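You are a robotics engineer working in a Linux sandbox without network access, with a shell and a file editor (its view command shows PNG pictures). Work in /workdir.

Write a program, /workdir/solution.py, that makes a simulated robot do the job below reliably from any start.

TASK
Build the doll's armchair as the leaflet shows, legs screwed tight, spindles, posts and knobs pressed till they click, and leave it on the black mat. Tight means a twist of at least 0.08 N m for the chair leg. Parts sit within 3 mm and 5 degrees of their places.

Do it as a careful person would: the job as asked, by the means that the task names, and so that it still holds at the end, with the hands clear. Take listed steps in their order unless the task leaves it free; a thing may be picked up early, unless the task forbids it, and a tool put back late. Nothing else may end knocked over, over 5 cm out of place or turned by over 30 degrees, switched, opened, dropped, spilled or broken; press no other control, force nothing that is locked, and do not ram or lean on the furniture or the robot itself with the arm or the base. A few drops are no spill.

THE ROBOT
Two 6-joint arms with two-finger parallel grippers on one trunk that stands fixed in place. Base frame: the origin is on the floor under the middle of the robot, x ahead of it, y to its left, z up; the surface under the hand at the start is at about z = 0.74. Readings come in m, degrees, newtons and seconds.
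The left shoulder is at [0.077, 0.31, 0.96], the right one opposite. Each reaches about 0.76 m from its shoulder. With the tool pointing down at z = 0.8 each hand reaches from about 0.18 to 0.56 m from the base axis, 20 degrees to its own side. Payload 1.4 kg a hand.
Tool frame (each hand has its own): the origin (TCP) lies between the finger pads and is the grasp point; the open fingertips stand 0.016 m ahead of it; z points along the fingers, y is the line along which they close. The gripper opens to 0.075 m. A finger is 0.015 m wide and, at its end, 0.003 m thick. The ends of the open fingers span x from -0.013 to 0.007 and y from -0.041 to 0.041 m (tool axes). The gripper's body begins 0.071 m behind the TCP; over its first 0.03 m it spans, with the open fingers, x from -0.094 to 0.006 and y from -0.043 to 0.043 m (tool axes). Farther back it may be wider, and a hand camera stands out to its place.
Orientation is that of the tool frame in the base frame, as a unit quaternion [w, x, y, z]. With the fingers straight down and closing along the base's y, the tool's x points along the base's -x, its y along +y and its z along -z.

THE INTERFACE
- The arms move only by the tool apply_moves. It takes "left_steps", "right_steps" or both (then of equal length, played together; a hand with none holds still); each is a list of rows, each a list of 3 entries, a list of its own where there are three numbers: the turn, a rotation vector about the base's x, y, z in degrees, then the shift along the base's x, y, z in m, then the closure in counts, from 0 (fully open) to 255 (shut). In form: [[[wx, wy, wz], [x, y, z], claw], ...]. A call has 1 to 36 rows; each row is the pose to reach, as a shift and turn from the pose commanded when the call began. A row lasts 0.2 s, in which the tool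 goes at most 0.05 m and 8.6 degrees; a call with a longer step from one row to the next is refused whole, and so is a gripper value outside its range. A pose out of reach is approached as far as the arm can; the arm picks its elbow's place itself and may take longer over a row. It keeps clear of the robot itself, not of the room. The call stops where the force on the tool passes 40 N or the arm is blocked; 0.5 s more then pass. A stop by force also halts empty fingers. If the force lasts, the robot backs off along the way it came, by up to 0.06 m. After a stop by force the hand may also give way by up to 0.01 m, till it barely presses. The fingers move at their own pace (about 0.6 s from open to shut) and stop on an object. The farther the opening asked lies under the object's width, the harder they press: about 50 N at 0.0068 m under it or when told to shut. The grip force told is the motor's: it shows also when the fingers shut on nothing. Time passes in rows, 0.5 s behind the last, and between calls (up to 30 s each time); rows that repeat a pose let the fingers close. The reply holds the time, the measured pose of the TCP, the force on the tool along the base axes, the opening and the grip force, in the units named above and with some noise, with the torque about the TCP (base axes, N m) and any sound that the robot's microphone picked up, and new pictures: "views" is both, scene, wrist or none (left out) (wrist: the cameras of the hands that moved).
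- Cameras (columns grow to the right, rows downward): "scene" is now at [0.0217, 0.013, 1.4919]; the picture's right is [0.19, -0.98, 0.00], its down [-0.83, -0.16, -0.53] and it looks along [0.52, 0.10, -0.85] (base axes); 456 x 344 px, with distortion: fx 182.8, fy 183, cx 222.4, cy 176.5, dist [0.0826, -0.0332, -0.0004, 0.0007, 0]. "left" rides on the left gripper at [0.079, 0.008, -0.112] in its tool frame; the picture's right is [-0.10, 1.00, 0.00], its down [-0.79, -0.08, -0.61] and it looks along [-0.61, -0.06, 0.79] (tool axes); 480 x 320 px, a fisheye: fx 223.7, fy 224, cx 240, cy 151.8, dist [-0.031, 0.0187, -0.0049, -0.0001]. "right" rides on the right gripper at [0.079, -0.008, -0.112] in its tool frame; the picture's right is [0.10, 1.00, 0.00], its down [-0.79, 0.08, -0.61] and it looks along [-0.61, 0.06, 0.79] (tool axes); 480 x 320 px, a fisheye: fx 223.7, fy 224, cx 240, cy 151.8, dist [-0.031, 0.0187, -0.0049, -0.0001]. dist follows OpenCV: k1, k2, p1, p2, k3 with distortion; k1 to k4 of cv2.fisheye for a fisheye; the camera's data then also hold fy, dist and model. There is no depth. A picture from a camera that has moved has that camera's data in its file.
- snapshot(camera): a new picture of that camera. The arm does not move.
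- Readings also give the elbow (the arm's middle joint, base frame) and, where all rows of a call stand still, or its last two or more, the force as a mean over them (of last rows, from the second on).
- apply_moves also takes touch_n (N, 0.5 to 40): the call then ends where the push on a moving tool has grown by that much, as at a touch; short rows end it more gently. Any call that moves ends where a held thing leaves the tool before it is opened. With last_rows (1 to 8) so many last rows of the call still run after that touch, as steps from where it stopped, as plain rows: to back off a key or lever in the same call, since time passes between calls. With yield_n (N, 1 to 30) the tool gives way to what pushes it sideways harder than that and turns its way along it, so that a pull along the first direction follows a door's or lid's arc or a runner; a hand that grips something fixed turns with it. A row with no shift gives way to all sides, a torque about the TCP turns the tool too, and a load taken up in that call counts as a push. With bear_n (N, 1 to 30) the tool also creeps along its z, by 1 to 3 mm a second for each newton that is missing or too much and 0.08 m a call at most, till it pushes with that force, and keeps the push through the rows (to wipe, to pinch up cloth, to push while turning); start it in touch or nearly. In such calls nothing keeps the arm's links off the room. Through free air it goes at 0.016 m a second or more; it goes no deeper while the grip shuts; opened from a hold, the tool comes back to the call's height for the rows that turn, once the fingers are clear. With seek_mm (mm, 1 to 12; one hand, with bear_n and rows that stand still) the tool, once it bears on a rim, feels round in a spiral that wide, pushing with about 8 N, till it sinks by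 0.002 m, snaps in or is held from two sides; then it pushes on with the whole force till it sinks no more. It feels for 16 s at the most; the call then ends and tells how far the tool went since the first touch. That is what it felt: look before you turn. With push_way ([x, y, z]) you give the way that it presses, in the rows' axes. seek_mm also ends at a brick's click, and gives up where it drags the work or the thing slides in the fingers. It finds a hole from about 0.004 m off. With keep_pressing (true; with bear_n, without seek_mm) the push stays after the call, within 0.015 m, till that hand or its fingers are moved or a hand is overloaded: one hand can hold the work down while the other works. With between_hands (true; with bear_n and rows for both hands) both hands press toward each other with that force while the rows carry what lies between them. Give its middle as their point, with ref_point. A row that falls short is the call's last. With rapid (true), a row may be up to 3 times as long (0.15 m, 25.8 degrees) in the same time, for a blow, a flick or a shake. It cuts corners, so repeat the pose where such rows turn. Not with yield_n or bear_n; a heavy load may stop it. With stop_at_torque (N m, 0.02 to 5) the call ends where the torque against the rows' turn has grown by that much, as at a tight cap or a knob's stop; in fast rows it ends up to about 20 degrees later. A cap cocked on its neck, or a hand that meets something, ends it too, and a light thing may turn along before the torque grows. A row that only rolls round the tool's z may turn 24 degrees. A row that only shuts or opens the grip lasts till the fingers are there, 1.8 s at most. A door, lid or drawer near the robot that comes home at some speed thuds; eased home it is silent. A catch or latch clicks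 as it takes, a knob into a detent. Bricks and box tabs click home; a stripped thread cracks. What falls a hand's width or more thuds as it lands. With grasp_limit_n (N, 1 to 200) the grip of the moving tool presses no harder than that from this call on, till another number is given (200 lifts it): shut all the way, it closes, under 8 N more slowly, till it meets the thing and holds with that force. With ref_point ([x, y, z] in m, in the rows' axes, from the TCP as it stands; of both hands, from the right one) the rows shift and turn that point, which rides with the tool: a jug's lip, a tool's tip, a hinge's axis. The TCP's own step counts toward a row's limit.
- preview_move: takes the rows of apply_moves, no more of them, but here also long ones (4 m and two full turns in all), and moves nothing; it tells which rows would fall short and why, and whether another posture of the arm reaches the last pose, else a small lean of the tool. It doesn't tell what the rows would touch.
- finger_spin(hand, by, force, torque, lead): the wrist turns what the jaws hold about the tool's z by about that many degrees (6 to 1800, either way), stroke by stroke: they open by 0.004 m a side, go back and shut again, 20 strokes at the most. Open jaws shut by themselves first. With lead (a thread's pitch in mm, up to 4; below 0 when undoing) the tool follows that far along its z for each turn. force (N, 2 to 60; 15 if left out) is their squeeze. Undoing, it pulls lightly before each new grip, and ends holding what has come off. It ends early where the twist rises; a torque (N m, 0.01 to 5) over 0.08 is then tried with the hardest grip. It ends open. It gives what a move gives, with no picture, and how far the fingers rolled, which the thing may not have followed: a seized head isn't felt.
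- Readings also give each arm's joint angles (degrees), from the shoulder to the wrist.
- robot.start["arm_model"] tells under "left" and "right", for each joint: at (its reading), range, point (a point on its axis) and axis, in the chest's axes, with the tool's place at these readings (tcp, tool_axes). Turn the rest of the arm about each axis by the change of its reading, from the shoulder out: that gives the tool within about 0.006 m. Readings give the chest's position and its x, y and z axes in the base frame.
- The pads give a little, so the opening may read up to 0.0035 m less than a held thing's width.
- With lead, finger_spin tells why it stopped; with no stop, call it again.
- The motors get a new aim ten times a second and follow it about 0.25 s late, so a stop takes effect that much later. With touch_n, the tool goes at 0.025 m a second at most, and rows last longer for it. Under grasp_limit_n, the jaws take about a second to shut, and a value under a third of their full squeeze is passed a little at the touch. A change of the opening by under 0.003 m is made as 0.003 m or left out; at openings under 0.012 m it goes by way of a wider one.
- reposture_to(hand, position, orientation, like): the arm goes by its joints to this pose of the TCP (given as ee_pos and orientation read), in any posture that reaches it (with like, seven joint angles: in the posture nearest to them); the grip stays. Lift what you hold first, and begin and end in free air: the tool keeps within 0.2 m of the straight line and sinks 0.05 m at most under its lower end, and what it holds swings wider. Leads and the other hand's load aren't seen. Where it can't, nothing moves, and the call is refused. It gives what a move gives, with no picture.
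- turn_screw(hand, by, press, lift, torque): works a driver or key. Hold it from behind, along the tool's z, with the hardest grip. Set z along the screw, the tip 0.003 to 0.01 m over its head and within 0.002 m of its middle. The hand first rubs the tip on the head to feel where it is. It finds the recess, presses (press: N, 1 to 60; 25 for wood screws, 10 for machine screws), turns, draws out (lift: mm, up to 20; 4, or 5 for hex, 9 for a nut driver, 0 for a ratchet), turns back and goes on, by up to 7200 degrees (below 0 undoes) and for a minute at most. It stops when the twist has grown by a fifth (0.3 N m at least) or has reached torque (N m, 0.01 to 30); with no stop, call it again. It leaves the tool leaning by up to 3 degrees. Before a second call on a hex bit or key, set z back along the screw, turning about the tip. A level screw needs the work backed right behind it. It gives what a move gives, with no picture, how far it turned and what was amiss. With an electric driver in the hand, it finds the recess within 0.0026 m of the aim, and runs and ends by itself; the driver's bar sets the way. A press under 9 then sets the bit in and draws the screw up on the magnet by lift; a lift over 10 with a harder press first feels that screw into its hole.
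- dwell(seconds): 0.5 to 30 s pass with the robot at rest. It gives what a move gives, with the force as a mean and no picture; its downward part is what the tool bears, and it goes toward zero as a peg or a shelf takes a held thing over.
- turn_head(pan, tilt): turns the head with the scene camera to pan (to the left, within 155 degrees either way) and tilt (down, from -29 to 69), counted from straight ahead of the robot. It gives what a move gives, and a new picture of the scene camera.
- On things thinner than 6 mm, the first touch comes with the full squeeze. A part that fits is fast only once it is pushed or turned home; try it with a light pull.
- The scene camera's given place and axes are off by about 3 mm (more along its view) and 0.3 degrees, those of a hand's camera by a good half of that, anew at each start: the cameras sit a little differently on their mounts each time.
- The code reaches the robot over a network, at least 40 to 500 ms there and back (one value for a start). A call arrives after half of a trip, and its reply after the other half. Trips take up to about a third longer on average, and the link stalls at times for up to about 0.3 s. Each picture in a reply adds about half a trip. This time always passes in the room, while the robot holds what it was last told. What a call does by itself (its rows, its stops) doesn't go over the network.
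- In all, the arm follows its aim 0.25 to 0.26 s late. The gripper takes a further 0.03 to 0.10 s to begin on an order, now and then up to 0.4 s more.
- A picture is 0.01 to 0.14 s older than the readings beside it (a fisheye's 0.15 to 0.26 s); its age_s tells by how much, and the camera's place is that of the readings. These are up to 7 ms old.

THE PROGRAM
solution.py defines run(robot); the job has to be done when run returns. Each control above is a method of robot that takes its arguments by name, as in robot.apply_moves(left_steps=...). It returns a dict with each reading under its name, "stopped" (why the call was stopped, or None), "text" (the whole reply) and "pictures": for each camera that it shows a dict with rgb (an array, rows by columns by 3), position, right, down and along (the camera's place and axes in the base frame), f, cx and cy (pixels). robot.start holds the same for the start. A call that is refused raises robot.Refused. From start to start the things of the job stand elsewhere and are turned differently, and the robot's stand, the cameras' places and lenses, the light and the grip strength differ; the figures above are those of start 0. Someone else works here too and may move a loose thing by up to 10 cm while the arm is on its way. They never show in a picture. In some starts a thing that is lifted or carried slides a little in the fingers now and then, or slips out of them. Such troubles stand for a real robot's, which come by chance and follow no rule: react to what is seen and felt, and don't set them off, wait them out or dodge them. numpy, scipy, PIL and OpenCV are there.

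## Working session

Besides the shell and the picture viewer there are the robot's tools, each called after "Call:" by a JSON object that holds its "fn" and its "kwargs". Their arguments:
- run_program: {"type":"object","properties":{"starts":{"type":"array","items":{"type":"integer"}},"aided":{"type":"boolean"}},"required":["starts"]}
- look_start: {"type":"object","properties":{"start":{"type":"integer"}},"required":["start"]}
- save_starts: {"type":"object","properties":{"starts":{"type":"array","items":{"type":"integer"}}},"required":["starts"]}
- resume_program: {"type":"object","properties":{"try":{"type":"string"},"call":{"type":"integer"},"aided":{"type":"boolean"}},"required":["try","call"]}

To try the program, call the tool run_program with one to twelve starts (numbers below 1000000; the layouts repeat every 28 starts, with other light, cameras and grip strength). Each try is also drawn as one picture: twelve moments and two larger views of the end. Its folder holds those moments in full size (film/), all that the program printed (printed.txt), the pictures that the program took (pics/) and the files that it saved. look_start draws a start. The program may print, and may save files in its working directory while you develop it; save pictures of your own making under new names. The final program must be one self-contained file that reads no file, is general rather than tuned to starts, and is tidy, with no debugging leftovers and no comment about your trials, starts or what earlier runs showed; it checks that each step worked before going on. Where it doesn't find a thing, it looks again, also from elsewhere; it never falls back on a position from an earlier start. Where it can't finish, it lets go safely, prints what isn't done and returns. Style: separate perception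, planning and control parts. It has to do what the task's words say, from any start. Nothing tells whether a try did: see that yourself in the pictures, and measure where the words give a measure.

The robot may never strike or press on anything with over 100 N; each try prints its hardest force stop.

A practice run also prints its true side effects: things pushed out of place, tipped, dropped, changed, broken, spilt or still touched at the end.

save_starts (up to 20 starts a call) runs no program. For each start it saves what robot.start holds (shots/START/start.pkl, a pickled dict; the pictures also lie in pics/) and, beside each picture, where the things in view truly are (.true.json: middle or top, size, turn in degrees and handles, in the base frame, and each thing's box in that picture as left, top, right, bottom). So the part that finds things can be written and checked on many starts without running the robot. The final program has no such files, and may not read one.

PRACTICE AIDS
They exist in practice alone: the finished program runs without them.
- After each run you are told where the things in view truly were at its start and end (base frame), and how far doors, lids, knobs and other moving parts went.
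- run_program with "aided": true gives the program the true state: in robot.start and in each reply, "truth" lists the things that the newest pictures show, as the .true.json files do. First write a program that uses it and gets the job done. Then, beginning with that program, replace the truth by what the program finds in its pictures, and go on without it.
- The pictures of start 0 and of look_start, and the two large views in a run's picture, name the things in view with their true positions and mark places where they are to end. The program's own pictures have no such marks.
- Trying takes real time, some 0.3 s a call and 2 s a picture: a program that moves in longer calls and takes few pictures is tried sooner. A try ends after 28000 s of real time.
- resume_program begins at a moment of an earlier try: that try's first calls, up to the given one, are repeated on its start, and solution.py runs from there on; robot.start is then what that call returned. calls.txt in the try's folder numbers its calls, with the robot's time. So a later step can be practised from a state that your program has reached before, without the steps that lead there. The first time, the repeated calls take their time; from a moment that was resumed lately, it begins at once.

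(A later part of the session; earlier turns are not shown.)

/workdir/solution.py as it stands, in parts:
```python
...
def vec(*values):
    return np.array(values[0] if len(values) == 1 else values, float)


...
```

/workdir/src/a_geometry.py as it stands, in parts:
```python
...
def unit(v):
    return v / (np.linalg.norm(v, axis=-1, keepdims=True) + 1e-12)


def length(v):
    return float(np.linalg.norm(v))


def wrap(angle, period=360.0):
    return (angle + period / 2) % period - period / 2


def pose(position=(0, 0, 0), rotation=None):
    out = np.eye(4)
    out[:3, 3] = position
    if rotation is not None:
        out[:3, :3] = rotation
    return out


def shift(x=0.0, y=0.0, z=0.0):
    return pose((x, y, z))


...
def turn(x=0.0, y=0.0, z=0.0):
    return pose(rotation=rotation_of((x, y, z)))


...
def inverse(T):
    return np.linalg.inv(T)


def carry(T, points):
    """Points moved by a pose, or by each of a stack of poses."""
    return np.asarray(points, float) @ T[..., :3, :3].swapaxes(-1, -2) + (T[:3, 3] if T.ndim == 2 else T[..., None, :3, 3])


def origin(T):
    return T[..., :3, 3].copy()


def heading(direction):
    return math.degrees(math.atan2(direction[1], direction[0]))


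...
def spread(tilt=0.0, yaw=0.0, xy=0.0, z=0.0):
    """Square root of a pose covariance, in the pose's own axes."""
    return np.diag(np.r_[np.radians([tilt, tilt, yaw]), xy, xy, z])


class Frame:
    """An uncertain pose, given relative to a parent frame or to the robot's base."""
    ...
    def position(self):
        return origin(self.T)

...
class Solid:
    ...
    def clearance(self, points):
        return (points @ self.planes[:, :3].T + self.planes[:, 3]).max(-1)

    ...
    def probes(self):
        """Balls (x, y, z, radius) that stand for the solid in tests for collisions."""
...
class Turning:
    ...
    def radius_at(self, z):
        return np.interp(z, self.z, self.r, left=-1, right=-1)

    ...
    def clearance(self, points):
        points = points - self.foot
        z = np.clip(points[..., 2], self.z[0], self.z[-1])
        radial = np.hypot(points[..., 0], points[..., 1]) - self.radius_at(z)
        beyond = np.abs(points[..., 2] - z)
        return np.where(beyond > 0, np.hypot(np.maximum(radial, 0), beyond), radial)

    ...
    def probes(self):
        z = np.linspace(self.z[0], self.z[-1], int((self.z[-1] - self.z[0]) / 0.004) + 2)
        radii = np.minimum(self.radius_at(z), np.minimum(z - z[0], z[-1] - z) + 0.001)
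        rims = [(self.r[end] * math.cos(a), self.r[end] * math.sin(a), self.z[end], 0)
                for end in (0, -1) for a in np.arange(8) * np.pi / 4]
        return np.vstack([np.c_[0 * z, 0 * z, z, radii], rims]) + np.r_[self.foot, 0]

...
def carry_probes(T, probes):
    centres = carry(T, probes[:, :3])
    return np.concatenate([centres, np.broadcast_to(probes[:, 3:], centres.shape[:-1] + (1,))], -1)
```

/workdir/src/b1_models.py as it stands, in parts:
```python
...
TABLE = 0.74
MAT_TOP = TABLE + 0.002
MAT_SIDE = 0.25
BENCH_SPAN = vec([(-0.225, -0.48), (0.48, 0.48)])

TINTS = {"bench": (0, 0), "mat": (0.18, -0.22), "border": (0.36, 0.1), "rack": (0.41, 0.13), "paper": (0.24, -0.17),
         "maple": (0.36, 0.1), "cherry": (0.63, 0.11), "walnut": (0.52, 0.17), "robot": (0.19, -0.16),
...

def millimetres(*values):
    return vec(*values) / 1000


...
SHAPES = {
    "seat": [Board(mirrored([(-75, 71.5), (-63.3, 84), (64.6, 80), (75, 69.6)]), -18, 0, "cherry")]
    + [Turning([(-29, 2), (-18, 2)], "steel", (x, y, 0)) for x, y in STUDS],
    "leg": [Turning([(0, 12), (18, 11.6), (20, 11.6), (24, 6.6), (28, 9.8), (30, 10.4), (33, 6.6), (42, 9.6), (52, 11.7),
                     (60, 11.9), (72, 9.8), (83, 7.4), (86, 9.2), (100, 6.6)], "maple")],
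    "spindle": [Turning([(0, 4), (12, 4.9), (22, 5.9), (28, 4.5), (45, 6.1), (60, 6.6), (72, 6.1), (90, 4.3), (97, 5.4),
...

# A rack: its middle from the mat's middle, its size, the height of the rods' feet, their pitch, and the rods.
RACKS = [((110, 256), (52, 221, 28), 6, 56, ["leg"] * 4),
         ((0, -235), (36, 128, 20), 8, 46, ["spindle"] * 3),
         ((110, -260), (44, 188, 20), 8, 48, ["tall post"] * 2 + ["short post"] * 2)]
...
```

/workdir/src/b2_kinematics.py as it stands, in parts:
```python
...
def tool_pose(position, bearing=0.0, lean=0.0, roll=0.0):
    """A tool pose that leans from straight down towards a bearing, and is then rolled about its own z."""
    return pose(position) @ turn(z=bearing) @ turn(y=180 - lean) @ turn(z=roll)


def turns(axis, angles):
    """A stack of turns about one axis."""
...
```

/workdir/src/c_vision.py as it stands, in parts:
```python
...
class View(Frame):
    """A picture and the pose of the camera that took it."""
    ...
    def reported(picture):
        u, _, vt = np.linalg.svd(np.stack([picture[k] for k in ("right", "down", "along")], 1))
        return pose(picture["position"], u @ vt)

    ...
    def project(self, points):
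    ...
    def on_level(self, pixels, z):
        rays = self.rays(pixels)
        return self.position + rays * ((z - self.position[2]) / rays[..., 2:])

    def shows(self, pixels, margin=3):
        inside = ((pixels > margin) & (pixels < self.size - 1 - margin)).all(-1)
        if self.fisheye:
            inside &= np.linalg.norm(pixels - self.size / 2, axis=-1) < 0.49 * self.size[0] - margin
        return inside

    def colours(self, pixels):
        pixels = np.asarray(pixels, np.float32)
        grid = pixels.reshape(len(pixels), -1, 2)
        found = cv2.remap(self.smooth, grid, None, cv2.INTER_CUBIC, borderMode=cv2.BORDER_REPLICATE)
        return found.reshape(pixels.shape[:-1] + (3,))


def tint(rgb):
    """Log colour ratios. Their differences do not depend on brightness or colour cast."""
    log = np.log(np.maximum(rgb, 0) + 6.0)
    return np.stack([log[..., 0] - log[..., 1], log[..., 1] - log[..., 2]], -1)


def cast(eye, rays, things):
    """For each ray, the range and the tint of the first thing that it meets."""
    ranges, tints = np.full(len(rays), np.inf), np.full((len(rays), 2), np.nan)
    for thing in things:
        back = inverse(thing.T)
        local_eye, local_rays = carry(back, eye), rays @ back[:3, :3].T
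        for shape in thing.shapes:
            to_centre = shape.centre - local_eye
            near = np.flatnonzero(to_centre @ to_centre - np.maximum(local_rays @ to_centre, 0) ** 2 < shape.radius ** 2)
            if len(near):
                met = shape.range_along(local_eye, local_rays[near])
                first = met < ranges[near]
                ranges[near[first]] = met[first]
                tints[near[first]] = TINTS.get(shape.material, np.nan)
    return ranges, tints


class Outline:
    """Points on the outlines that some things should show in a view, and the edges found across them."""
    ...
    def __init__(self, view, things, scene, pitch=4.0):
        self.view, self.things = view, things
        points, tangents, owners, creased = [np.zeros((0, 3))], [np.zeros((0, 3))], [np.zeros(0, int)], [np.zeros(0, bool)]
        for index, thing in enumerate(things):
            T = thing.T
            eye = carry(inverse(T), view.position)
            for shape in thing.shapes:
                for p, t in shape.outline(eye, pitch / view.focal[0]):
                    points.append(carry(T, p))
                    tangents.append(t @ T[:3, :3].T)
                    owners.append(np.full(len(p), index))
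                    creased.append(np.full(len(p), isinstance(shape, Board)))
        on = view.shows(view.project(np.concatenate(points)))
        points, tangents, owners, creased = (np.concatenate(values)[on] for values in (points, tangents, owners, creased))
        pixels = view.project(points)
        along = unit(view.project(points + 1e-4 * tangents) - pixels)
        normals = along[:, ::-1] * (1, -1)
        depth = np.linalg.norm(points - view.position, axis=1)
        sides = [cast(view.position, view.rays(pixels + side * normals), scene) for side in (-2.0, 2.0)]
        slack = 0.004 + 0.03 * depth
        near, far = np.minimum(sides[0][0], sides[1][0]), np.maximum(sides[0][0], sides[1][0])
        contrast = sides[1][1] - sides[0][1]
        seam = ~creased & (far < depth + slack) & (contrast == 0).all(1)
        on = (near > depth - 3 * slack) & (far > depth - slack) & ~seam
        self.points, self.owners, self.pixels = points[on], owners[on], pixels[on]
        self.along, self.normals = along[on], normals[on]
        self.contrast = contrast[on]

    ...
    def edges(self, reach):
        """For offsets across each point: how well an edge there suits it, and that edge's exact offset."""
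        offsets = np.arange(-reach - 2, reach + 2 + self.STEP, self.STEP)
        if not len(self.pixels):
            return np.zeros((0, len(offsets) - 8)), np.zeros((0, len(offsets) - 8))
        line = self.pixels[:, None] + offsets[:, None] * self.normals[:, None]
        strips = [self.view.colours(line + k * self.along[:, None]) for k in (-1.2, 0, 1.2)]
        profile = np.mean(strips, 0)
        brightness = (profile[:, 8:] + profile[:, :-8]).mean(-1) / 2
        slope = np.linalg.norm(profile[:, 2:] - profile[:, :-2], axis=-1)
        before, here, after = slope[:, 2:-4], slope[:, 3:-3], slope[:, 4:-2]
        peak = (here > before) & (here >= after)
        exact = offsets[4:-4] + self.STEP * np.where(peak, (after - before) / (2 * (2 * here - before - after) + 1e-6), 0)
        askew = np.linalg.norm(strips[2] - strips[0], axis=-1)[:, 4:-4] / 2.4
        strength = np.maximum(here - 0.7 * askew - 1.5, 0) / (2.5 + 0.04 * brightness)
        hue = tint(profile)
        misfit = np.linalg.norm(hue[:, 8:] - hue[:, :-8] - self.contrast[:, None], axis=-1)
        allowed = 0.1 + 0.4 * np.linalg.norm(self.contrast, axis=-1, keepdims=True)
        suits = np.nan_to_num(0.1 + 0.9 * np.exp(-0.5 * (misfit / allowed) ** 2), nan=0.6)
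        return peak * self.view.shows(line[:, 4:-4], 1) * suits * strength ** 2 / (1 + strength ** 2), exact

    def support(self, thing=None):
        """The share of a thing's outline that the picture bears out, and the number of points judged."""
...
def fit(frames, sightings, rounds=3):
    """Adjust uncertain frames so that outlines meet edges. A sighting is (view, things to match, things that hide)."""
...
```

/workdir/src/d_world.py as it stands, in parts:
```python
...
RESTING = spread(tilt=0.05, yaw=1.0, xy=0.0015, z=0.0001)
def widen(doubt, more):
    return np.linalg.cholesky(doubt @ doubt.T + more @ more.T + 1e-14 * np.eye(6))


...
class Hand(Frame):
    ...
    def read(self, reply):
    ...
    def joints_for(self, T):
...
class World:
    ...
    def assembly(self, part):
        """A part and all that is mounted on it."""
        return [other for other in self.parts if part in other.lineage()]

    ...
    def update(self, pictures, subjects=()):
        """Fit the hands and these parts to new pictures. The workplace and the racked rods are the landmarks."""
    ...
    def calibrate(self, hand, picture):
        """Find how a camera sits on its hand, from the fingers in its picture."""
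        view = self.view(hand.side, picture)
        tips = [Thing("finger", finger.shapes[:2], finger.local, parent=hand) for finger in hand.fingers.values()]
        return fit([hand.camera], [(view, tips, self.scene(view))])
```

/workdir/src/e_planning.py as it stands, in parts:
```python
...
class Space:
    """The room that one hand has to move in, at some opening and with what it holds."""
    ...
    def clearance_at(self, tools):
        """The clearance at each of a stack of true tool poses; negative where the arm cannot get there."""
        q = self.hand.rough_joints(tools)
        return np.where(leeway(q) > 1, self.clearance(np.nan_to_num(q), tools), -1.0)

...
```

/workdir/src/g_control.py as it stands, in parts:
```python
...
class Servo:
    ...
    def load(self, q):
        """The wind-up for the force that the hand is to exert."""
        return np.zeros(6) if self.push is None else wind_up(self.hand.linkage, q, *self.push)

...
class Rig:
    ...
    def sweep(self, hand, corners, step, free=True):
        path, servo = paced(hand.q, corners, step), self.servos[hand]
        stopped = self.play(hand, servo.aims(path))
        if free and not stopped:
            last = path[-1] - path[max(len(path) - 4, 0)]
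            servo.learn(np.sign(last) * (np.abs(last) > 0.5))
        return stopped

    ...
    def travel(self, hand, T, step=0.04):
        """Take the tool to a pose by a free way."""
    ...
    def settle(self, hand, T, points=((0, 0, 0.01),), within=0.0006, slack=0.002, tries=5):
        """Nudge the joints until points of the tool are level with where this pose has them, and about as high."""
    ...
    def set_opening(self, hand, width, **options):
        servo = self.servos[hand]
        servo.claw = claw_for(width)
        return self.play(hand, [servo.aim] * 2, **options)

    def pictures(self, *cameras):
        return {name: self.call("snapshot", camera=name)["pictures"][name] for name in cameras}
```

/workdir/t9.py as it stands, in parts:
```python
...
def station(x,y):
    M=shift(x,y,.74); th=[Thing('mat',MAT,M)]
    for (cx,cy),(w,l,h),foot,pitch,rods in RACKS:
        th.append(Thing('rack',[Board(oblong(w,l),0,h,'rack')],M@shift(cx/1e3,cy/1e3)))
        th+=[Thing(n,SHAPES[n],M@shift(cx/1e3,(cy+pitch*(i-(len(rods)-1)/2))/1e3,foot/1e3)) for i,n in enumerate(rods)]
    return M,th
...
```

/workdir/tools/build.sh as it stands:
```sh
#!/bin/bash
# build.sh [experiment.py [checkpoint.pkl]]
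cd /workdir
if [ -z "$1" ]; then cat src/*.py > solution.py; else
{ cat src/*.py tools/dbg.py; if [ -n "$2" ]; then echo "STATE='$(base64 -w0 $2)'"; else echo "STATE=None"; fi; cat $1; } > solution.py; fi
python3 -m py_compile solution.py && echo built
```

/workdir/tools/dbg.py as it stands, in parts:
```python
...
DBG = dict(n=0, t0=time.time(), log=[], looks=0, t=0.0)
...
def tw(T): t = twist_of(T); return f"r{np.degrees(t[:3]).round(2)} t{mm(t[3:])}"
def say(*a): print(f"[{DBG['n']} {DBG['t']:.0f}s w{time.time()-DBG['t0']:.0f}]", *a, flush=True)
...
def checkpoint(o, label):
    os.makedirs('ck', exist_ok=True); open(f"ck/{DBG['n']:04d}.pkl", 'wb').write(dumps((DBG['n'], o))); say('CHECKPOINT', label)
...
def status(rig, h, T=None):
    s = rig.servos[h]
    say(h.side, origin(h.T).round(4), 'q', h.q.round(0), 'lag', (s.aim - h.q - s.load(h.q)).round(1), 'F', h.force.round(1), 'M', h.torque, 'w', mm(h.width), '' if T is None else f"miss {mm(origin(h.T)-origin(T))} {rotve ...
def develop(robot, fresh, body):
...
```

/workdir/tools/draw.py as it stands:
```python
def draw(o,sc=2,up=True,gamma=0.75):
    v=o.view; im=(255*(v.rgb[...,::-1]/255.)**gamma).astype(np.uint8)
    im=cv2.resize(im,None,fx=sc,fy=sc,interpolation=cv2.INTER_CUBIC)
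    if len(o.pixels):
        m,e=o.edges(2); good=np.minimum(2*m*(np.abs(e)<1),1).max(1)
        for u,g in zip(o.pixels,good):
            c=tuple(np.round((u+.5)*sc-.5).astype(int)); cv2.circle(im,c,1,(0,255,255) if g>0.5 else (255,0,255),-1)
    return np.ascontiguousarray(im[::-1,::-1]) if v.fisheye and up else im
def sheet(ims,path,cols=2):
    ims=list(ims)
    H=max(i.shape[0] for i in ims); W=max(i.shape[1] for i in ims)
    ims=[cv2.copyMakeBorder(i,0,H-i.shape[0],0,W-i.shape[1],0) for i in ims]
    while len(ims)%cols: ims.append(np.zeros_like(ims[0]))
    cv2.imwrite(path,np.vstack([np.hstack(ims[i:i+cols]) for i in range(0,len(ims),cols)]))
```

```bash
cd /workdir && python3 - <<'E'
s=open('src/b1_models.py').read()
a=s.index("TINTS = {"); b=s.index("def millimetres")
s=s[:a]+'''# Log ratios of red to green and of green to blue, and a quarter of the log brightness, all against the bench.
TINTS = {"bench": (0, 0, 0), "mat": (0.18, -0.22, -0.1), "border": (0.38, 0.1, 0.11), "rack": (0.41, 0.13, 0.03),
         "paper": (0.24, -0.17, 0.05), "maple": (0.36, 0.1, 0.07), "cherry": (0.63, 0.11, 0.03),
         "walnut": (0.52, 0.14, -0.11), "robot": (0.19, -0.16, -0.15), "steel": (0.23, -0.18, 0.08)}


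'''+s[b:]
s=s.replace("# A rack: its middle",'''def lying(name, foot, head):
    """The pose of a turned part that rests on its side, touching at two heights of its profile."""
    shape = SHAPES[name][0]
    (low, high), (wide, narrow) = millimetres(foot, head), shape.radius_at(millimetres(foot, head))
    return on_table(name, turn(y=90 + math.degrees(math.atan2(wide - narrow, high - low))))


def on_table(name, T):
    """A part turned like this, resting on the plane z = 0 with its middle over the origin."""
    balls = carry_probes(T, SHAPES[name][0].probes)
    middle = carry(T, SHAPES[name][0].centre)
    return shift(-middle[0], -middle[1], -(balls[:, 2] - balls[:, 3]).min()) @ T


# The ways in which each part can lie on the bench.
RESTS = {"seat": [on_table("seat", turn(x=180))],
         "leg": [lying("leg", 5, 60), on_table("leg", np.eye(4))],
         "spindle": [lying("spindle", 60, 97)],
         "tall post": [lying("tall post", 66, 146), lying("tall post", 36, 66)],
         "short post": [lying("short post", 16, 66)],
         "arm": [on_table("arm", np.eye(4)), on_table("arm", turn(x=90))],
         "crest": [on_table("crest", turn(y=angle)) for angle in (0, 90, -90, 180)],
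         "knob": [lying("knob", 4, 9), on_table("knob", np.eye(4))]}

# A rack: its middle''')
open('src/b1_models.py','w').write(s)

s=open('src/c_vision.py').read()
s=s.replace('''    """Log colour ratios. Their differences do not depend on brightness or colour cast."""
    log = np.log(np.maximum(rgb, 0) + 6.0)
    return np.stack([log[..., 0] - log[..., 1], log[..., 1] - log[..., 2]], -1)''','''    """Log colour ratios and log brightness. Their differences do not depend on exposure or colour cast."""
    log = np.log(np.maximum(rgb, 0) + 6.0)
    return np.stack([log[..., 0] - log[..., 1], log[..., 1] - log[..., 2], log.mean(-1) / 4], -1)''')
s=s.replace("np.full((len(rays), 2), np.nan)","np.full((len(rays), 3), np.nan)")
s=s.replace("contrast = sides[1][1] - sides[0][1]","contrast = (sides[1][1] - sides[0][1])[:, :2]")
s=s.replace("hue = tint(profile)","hue = tint(profile)[..., :2]")
s+='''

class Evidence:
    """Where a view shows a material that the known scene does not explain: +1 there, -1 where not, 0 where it cannot tell."""

    def __init__(self, view, scene, material, highest):
        self.view, self.stride = view, 2 if view.fisheye else 1
        pixels = np.stack(np.meshgrid(*[np.arange(0, size, self.stride) for size in view.size]), -1)
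        ranges, expected = np.full(pixels.shape[:2], np.inf), np.full(pixels.shape[:2] + (3,), np.nan)
        rays, on = view.rays(pixels), view.shows(pixels)
        on &= rays[..., 2] < -0.1
        ranges[on], expected[on] = cast(view.position, rays[on], scene)
        seen = tint(view.smooth[::self.stride, ::self.stride])
        known = np.isfinite(expected[..., 0])
        surplus = seen - expected
        surplus -= np.median(surplus[known], 0) if known.any() else 0
        towards = TINTS[material] - expected
        apart = np.linalg.norm(towards, axis=-1)
        share = (surplus * towards).sum(-1) / (apart ** 2 + 1e-6)
        astray = np.linalg.norm(surplus - np.clip(share, 0, 1.3)[..., None] * towards, axis=-1)
        heights = view.position[2] + np.where(known, ranges, 0) * rays[..., 2]
        unsure = cv2.dilate((~known | ~(apart > 0.15) | (heights > highest)).astype(np.uint8), np.ones((3, 3), np.uint8))
        self.map = np.nan_to_num(np.clip(5 * (share - 0.45), -1, 1) * np.clip(2 - astray / 0.11, 0, 1)) * (1 - unsure)
        self.pixels = pixels[self.map > 0.3]

    def at(self, points):
        cells = np.round(self.view.project(points) / self.stride).astype(int)
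        inside = ((cells >= 0) & (cells < self.map.shape[::-1])).all(-1)
        cells = np.clip(cells, 0, np.array(self.map.shape[::-1]) - 1)
        return self.map[cells[..., 1], cells[..., 0]] * inside

    def likeness(self, shape, poses):
        """For each pose of a shape, about 1 if the material fills it and not the bench around it."""
        body = carry(poses, shape.probes[::1 + len(shape.probes) // 60, :3] * 0.92 + 0.08 * shape.centre)
        around = carry(poses, halo(shape))
        aside = np.abs(around[..., 2] - carry(poses, shape.centre[None])[..., 2]) < 0.008
        inner, outer = self.at(body), self.at(around) * aside
        filled = inner.sum(1) / (np.abs(inner).sum(1) + 0.2 * inner.shape[1])
        return 1.2 * filled - np.maximum(outer, 0).sum(1) / (aside.sum(1) + 1)


def halo(shape, distance=0.009):
    """Points all round a shape, at some distance from it."""
    balls = shape.probes[::1 + len(shape.probes) // 40]
    ways = unit(vec([way for way in itertools.product((-1, 0, 1), repeat=3) if np.count_nonzero(way) in (1, 2)]))
    points = (balls[:, None, :3] + (balls[:, None, 3:] + distance) * ways).reshape(-1, 3)
    points = points[shape.clearance(points) > 0.8 * distance]
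    return points[::1 + len(points) // 150]


def find_mat(view):
    """Roughly where the mat's middle is: a square that is not green, amid green, between the racks."""
    step = 0.004
    xs, ys = np.arange(0.05, 0.85, step), np.arange(-0.7, 0.7, step)
    ground = np.stack([*np.meshgrid(xs, ys, indexing="ij"), np.full((len(xs), len(ys)), TABLE)], -1)
    seen = tint(view.colours(view.project(ground)))
    green = seen[..., 0] < np.percentile(seen[30:140, 75:275, 0], 25) + 0.11
    x, y = np.meshgrid(np.arange(-45, 46) * step, np.arange(-100, 101) * step, indexing="ij")
    off = np.maximum(np.abs(x), np.abs(y))
    pattern = 1.0 * (off < MAT_SIDE / 2 + 0.03) - 2.0 * (off < MAT_SIDE / 2)
    for middle, size, *_ in RACKS:
        pattern -= (np.abs(x - middle[0] / 1000) < size[0] / 2000) & (np.abs(y - middle[1] / 1000) < size[1] / 2000)
    score = cv2.filter2D(2.0 * green - 1, -1, pattern, borderType=cv2.BORDER_CONSTANT)
    score[(xs < 0.25) | (xs > 0.6)] = score[:, np.abs(ys) > 0.3] = -np.inf
    return ground[np.unravel_index(score.argmax(), score.shape)]
'''
open('src/c_vision.py','w').write(s)

s=open('src/d_world.py').read()
s+='''
    def survey(self, picture):
        """Find the workplace and the leaflet in a picture of the scene camera. Tells whether that worked."""
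        self.head = Frame(View.reported(picture), spread(0.3, 0.3, 0.003, 0.005))
        view = self.view("scene", picture)
        self.station.local, self.station.doubt = pose(find_mat(view)), spread(yaw=2, xy=0.008)
        landmarks = [self.mat, self.bench] + self.racks + [part for part in self.parts if part.state == "racked"]
        found = fit([self.head, self.station], [(view, landmarks, self.scene(view))], 4)[0].support()[0] > 0.5
        tried = []
        for y, yaw in itertools.product((-0.08, 0, 0.08), (-9, 9)):
            self.leaflet.local, self.leaflet.doubt = shift(0.215, y) @ turn(z=yaw), spread(yaw=5, xy=0.03)
            outline = fit([self.leaflet], [(view, [self.leaflet], self.scene(view))], 4)[0]
            tried.append((np.prod(outline.support()), self.leaflet.local))
        self.leaflet.local = max(tried, key=lambda trial: trial[0])[1]
        return found

    def evidence(self, view, part):
        scene = [thing for thing in self.scene(view) if thing not in self.assembly(part)]
        return Evidence(view, scene, part.shapes[0].material, TABLE + 0.01)

    def on_bench(self, points, margin=0.0):
        local = carry(inverse(self.station.T), points)[..., :2]
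        return ((local > BENCH_SPAN[0] + margin) & (local < BENCH_SPAN[1] - margin)).all(-1)

    def floor_at(self, point):
        return MAT_TOP if np.abs(carry(inverse(self.station.T), point)[:2]).max() < MAT_SIDE / 2 else TABLE

    def guesses(self, part, evidence, near=None, within=1.0):
        """The likeliest ways for a part to lie where a view shows its material."""
        shape, found = part.shapes[0], []
        for rank, rest in enumerate(RESTS[part.name]):
            spots = evidence.view.on_level(evidence.pixels, TABLE + carry(rest, shape.centre)[2])
            spots = spots[self.on_bench(spots) & (near is None or np.linalg.norm((spots - near)[:, :2], axis=1) < within)]
            pitch = max(0.003, shape.radius / 18)
            spots = spots[np.unique(np.round(spots / pitch), axis=0, return_index=True)[1]]
            yaws = turns(2, np.arange(0, 180, 7.5 if shape.radius > 0.02 else 45))
            for some in np.array_split(spots, 1 + len(spots) // 100) if len(spots) else []:
                poses = (np.array([shift(x, y, self.floor_at((x, y, 0))) for x, y, _ in some])[:, None] @ yaws @ rest).reshape(-1, 4, 4)
                scores = evidence.likeness(shape, poses) - 0.02 * rank
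                found += [(scores[i], poses[i]) for i in np.argsort(-scores)[:2]]
        return sorted(found, key=lambda guess: -guess[0])

    def spot(self, part, view, near=None, within=1.0):
        """Look for a part lying on the bench. If the view shows it, it is set there."""
        evidence = self.evidence(view, part)
        guesses = self.guesses(part, evidence, near, within)
        if not guesses or guesses[0][0] < 0.5:
            return False
        part.parent, part.local, part.state = None, guesses[0][1], "loose"
        self.identify(part, view)
        return True

    def identify(self, part, view):
        """Try the ways in which a part may lie about where it is believed to be, and keep the one that suits best."""
        shape, tried = part.shapes[0], []
        middle = carry(part.T, shape.centre)
        stubby = np.ptp(shape.probes[:, :3], axis=0).max() < 2 * np.median(np.ptp(shape.probes[:, :3], axis=0))
        for rank, rest in enumerate(RESTS[part.name]):
            lengthwise = np.eye(3)[np.ptp(shape.probes[:, :3], axis=0).argmax()]
            facing = heading(part.T[:3, :3] @ lengthwise) - heading(rest[:3, :3] @ lengthwise)
            for yaw in facing + np.arange(0, 360, 180 if not stubby else 90 if shape.radius > 0.02 else 45):
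                stand = Frame(shift(*middle[:2], self.floor_at(middle)) @ turn(z=yaw), spread(yaw=15 if shape.radius < 0.02 else 4, xy=0.004))
                part.parent, part.local = stand, rest
                outline = fit([stand], [(view, self.assembly(part), self.scene(view))], 4)[0]
                tried.append((outline.support()[0] - 0.03 * (rank > 0), part.T))
        part.parent, part.local, part.doubt = None, max(tried, key=lambda trial: trial[0])[1], RESTING
        return max(trial[0] for trial in tried)
'''
open('src/d_world.py','w').write(s)
E
cat > t10.py <<'E'
exec(open('tools/lib.py').read())
ims=[]; res=[]
for s in (map(int,sys.argv[1:]) if sys.argv[1:] else range(28)):
    t0=time.time()
    st=pickle.load(open(f'shots/{s}/start.pkl','rb'))
    tr=json.load(open(f'shots/{s}/pics/000_scene.true.json'))['things']
    m=[x for x in tr if x['name']=='black mat'][0]['top']
    w=World(st); ok=w.survey(st['pictures']['scene']); v=w.view('scene',st['pictures']['scene'])
    line=f"{s} {ok} {((w.station.position-m)*1e3).round(1)[:2]} {heading(w.station.T[:3,0]):.2f} leaf {origin(w.leaflet.local).round(2)[:2]} {heading(w.leaflet.T[:3,0]):.0f}"
    res.append((w.station.position-m)[:2])
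    for p in [w.parts[i] for i in (0,3,1,2,4,5)]:
        g=w.guesses(p,w.evidence(v,p)); sc=g[0][0] if g else -1
        f=w.spot(p,v); c=carry(p.T,p.shapes[0].centre)
        T=[x for x in tr if p.name in x['name'] and 'post' not in x['name']]
        if f and T:
            x=min(T,key=lambda x:length(vec(x['centre'])-c)); d=length((vec(x['centre'])-c)[:2])*1e3
            line+=f" | {p.name} {sc:.2f} d{d:.0f} a{wrap(heading(p.T[:3,0])-x['yaw']):.0f} up{p.T[2,2]:.0f}"
        else: line+=f" | {p.name} {sc:.2f} {c.round(2)[:2] if f else '-'}"
    print(line,'%.1fs'%(time.time()-t0),flush=True)
    o=Outline(v,[p for p in w.parts[:6] if p.state!='unseen']+[w.leaflet],w.scene(v),2.5)
    c=v.project(w.station.position); x0=int(max(0,c[0]*2-290)); y0=int(max(0,c[1]*2-170))
    ims.append(draw(o,2)[y0:y0+290,x0:x0+560])
print(np.mean(res,0),np.std(res,0))
sheet(ims[:16],'view/a.png',4)
if ims[16:]: sheet(ims[16:],'view/b.png',4)
E
time python3 t10.py
```

```text
0 True [-0.7 -4.6] -0.00 leaf [0.24 0.03] -5 | seat 0.99 d3 a90 up-1 | crest 0.96 d3 a90 up0 | arm 0.93 d4 a89 up1 | arm 0.82 d4 a91 up1 | knob 0.91 [0.35 0.43] | knob 0.80 [ 0.71 -0.48] 8.6s
1 True [ 1.2 -3. ] 0.02 leaf [0.19 0.02] -4 | seat 0.99 d3 a-90 up-1 | crest 0.88 d3 a-90 up1 | arm 0.96 d1 a89 up1 | arm 0.91 d1 a90 up1 | knob 0.85 [0.54 0.49] | knob 0.85 [0.41 0.52] 9.4s
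2 True [-0.5 -2.2] 0.12 leaf [0.21 0.08] -4 | seat 0.99 d1 a-91 up-1 | crest 0.82 d653 a-128 up0 | arm 0.96 d2 a89 up1 | arm 0.78 d548 a71 up1 | knob 0.93 [0.53 0.21] | knob 0.93 [ 0.44 -0.14] 9.3s
3 True [-1.5 -2.3] 0.13 leaf [ 0.17 -0.1 ] 1 | seat 1.00 d2 a-90 up-1 | crest 0.88 d2 a-90 up1 | arm 0.98 d2 a90 up1 | arm 0.93 d2 a90 up1 | knob 0.98 [ 0.3  -0.05] | knob 0.94 [0.45 0.16] 9.8s
4 True [-1.9  0.5] 0.03 leaf [ 0.2  -0.15] 10 | seat 1.00 d1 a-90 up-1 | crest 0.97 d2 a-90 up1 | arm 0.95 d3 a90 up1 | arm 0.91 d3 a89 up1 | knob 0.95 [0.27 0.18] | knob 0.90 [0.59 0.11] 9.7s
5 True [ 1.  -4.2] 0.04 leaf [ 0.24 -0.11] 6 | seat 1.00 d4 a-90 up-1 | crest 0.85 d4 a-89 up1 | arm 0.93 d3 a90 up1 | arm 0.89 d3 a90 up1 | knob 0.96 [0.27 0.38] | knob 0.93 [0.4  0.25] 8.6s
6 True [-4.5  1.9] 0.06 leaf [ 0.23 -0.02] -3 | seat 0.98 d5 a90 up-1 | crest 0.91 d817 a9 up0 | arm 0.96 d5 a90 up1 | arm 0.91 d472 a-49 up1 | knob 0.90 [0.3  0.35] | knob 0.85 [0.36 0.33] 8.8s
7 True [-3.6 -0.8] 0.17 leaf [ 0.24 -0.  ] -6 | seat 1.00 d3 a-90 up-1 | crest 0.91 d730 a43 up0 | arm 0.95 d4 a91 up1 | arm 0.66 d592 a-1 up1 | knob 0.95 [0.43 0.35] | knob 0.95 [0.5  0.34] 9.0s
8 True [-0.4 -1.5] -0.11 leaf [ 0.22 -0.05] -2 | seat 1.00 d1 a91 up-1 | crest 0.92 d3 a-91 up0 | arm 0.93 d0 a88 up1 | arm 0.93 d1 a89 up1 | knob 0.88 [0.41 0.54] | knob 0.87 [ 0.21 -0.38] 8.3s
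9 True [-2.7 -0.6] -0.01 leaf [ 0.22 -0.05] -4 | seat 1.00 d1 a-90 up-1 | crest 0.91 d2 a-89 up1 | arm 0.95 d2 a90 up1 | arm 0.92 d3 a89 up1 | knob 0.97 [0.24 0.05] | knob 0.92 [0.3  0.25] 8.0s
10 True [ 7.5 -1.4] 0.16 leaf [ 0.23 -0.02] 4 | seat 1.00 d8 a91 up-1 | crest 0.94 d10 a-89 up0 | arm 0.90 d6 a87 up1 | arm 0.50 - | knob 0.87 [0.44 0.28] | knob 0.85 [0.52 0.47] 8.1s
11 True [-0.1 -2.5] 0.06 leaf [ 0.16 -0.02] 7 | seat 0.99 d2 a-91 up-1 | crest 0.81 d11 a-91 up1 | arm 0.49 - | arm 0.49 - | knob 0.98 [0.25 0.3 ] | knob 0.95 [0.29 0.49] 7.7s
12 True [-2.2  0.7] 0.10 leaf [ 0.25 -0.05] -0 | seat 0.98 d3 a-90 up-1 | crest 0.92 d518 a73 up0 | arm 0.88 d4 a90 up1 | arm 0.87 d517 a106 up1 | knob 0.84 [0.34 0.51] | knob 0.82 [ 0.4  -0.15] 9.1s
13 True [ 1.4 -6.8] 0.00 leaf [ 0.2  -0.07] 13 | seat 0.99 d7 a-90 up-1 | crest 0.94 d6 a-90 up1 | arm 0.98 d5 a90 up1 | arm 0.85 d7 a84 up1 | knob 0.91 [0.27 0.41] | knob 0.87 [0.34 0.42] 9.4s
14 True [-1.4 -2.3] 0.01 leaf [0.21 0.1 ] 17 | seat 0.99 d0 a-91 up-1 | crest 0.94 d2 a-90 up1 | arm 0.91 d2 a89 up1 | arm 0.88 d2 a90 up1 | knob 0.95 [0.46 0.29] | knob 0.95 [0.43 0.25] 9.4s
15 True [ 1.3 -4.2] -0.07 leaf [0.2  0.02] -11 | seat 1.00 d4 a90 up-1 | crest 0.70 d7 a-89 up1 | arm 0.95 d4 a89 up1 | arm 0.92 d4 a91 up1 | knob 0.96 [0.29 0.2 ] | knob 0.74 [ 0.67 -0.29] 8.3s
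16 True [-4.6 -3.1] -0.17 leaf [ 0.23 -0.05] 9 | seat 0.97 d4 a-91 up-1 | crest 0.84 d13 a-90 up0 | arm 0.99 d5 a89 up1 | arm 0.97 d3 a89 up1 | knob 0.97 [0.25 0.38] | knob 0.94 [ 0.35 -0.26] 9.3s
17 True [-3.   0.6] 0.19 leaf [ 0.2  -0.06] 3 | seat 1.00 d1 a-89 up-1 | crest 0.89 d2 a-88 up1 | arm 0.98 d3 a89 up1 | arm 0.88 d6 a91 up1 | knob 0.94 [0.41 0.11] | knob 0.90 [ 0.28 -0.25] 8.6s
18 True [ 1.2 -0.4] -0.25 leaf [0.2 0. ] 10 | seat 1.00 d2 a91 up-1 | crest 0.93 d1 a-90 up1 | arm 0.91 d4 a88 up1 | arm 0.91 d3 a90 up1 | knob 0.94 [0.2  0.08] | knob 0.94 [0.2  0.41] 9.5s
19 True [-1.1 -4.8] -0.14 leaf [0.24 0.04] 7 | seat 0.95 d4 a91 up-1 | crest 0.88 d847 a176 up0 | arm 0.96 d4 a90 up1 | arm 0.78 d710 a-69 up0 | knob 0.96 [0.38 0.33] | knob 0.90 [ 0.21 -0.38] 9.3s
20 True [-1.4 -9.6] -0.23 leaf [0.23 0.05] -12 | seat 1.00 d9 a-91 up-1 | crest 0.88 d10 a90 up1 | arm 0.98 d8 a90 up1 | arm 0.98 d7 a90 up1 | knob 0.95 [0.5  0.27] | knob 0.94 [0.33 0.38] 9.2s
21 True [-2.1 -4.1] 0.09 leaf [ 0.22 -0.  ] 16 | seat 0.99 d4 a-91 up-1 | crest 0.97 d11 a90 up1 | arm 0.97 d4 a90 up1 | arm 0.96 d3 a90 up1 | knob 0.91 [0.43 0.15] | knob 0.87 [ 0.21 -0.21] 8.8s
22 True [4.  0.8] 0.05 leaf [0.21 0.05] -12 | seat 0.99 d6 a-91 up-1 | crest 0.94 d5 a91 up1 | arm 0.94 d5 a91 up1 | arm -0.82 - | knob 0.91 [0.31 0.42] | knob 0.75 [0.29 0.15] 7.9s
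23 True [3.8 1. ] 0.02 leaf [0.24 0.04] -0 | seat 1.00 d6 a-91 up-1 | crest 0.89 d4 a-90 up1 | arm 0.99 d6 a90 up1 | arm 0.88 d3 a91 up1 | knob 0.83 [0.21 0.18] | knob 0.66 [ 0.21 -0.3 ] 8.5s
24 True [-0.7 -3.2] -0.10 leaf [0.2  0.11] 11 | seat 1.00 d3 a90 up-1 | crest 0.90 d3 a90 up1 | arm 0.91 d4 a90 up1 | arm 0.89 d1 a88 up1 | knob 0.96 [0.32 0.23] | knob 0.96 [0.41 0.1 ] 9.2s
25 True [-0.2 -2.7] -0.01 leaf [0.21 0.05] -7 | seat 0.99 d1 a-90 up-1 | crest 0.94 d3 a-90 up1 | arm 0.93 d1 a91 up1 | arm 0.92 d2 a89 up1 | knob 0.96 [0.31 0.31] | knob 0.83 [ 0.26 -0.34] 9.6s
26 True [-2.5 -7.5] -0.11 leaf [ 0.17 -0.13] 3 | seat 0.99 d6 a-91 up-1 | crest 0.94 d8 a-90 up1 | arm 0.90 d5 a91 up1 | arm 0.84 d7 a89 up1 | knob 0.95 [0.48 0.48] | knob 0.94 [0.45 0.18] 9.0s
27 True [1.8 1.2] -0.12 leaf [0.23 0.08] -3 | seat 1.00 d3 a-90 up-1 | crest 0.84 d666 a-129 up0 | arm 0.94 d3 a89 up1 | arm 0.74 d407 a-73 up1 | knob 0.97 [0.25 0.16] | knob 0.96 [0.27 0.24] 8.4s
[-0.0004 -0.0023] [0.0026 0.0027]
real	4m10.484s
user	6m2.535s
sys	0m6.657s
```

```bash
cd /workdir && cat > exp.py <<'E'
def fresh(robot):
    w=World(robot.start); return Rig(robot,w)
def body(rig):
    w=rig.world; L,R=w.hands
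    for h in w.hands:
        s=h.linkage.sign
        rig.sweep(h,[h.joints_for(tool_pose((0.22,0.47*s,1.03),30*s,30))],0.04); status(rig,h)
    pic=rig.pictures('scene')['scene']; say('survey',w.survey(pic)); v=w.view('scene',pic)
    for p in [w.parts[i] for i in (0,1,2,3,4,5)]: say(p.name,w.spot(p,v),p.position.round(3))
    m=w.station.position
    for h in w.hands:
        s=h.linkage.sign
        for width in (0.075,0.025):
            if width<0.07: rig.set_opening(h,width)
            b=h.camera.local; o=w.calibrate(h,rig.pictures(h.side)[h.side]); say('mount',tw(inverse(b)@h.camera.local),o[0].support())
        rig.set_opening(h,0.075)
        for T in [tool_pose((m[0]-0.1,m[1]+0.15*s,0.97),-15*s,15),tool_pose((m[0]-0.08,m[1]+0.03*s,0.9),-30*s,25)]:
            rig.travel(h,T); status(rig,h,T); w.chair.doubt=widen(w.chair.doubt,RESTING)
            w.update(rig.pictures(h.side),[w.chair])
            n=DBG['n']; ok=rig.settle(h,T); say('settled',ok,DBG['n']-n); status(rig,h,T)
            w.update(rig.pictures(h.side),[w.chair])
        for p in (w.parts[4:6] if h is L else w.parts[3:4]):
            if p.state!='loose': continue
            for lean,db in ((15,0),(40,30)):
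                c=p.position; b=heading(c-h.linkage.foot)+db
                T=tool_pose(c,b,lean)@shift(0.01,0,-0.06)
                if Space(w,h).clearance_at(T[None])[0]<0.01: say('skip',p.name); continue
                rig.travel(h,T); status(rig,h,T); w.update(rig.pictures(h.side))
        rig.travel(h,tool_pose((0.22,0.47*s,1.03),30*s,30))
    checkpoint(rig,'surveyed')
def run(robot): develop(robot,fresh,body)
E
tools/build.sh exp.py
```

```text
built
```

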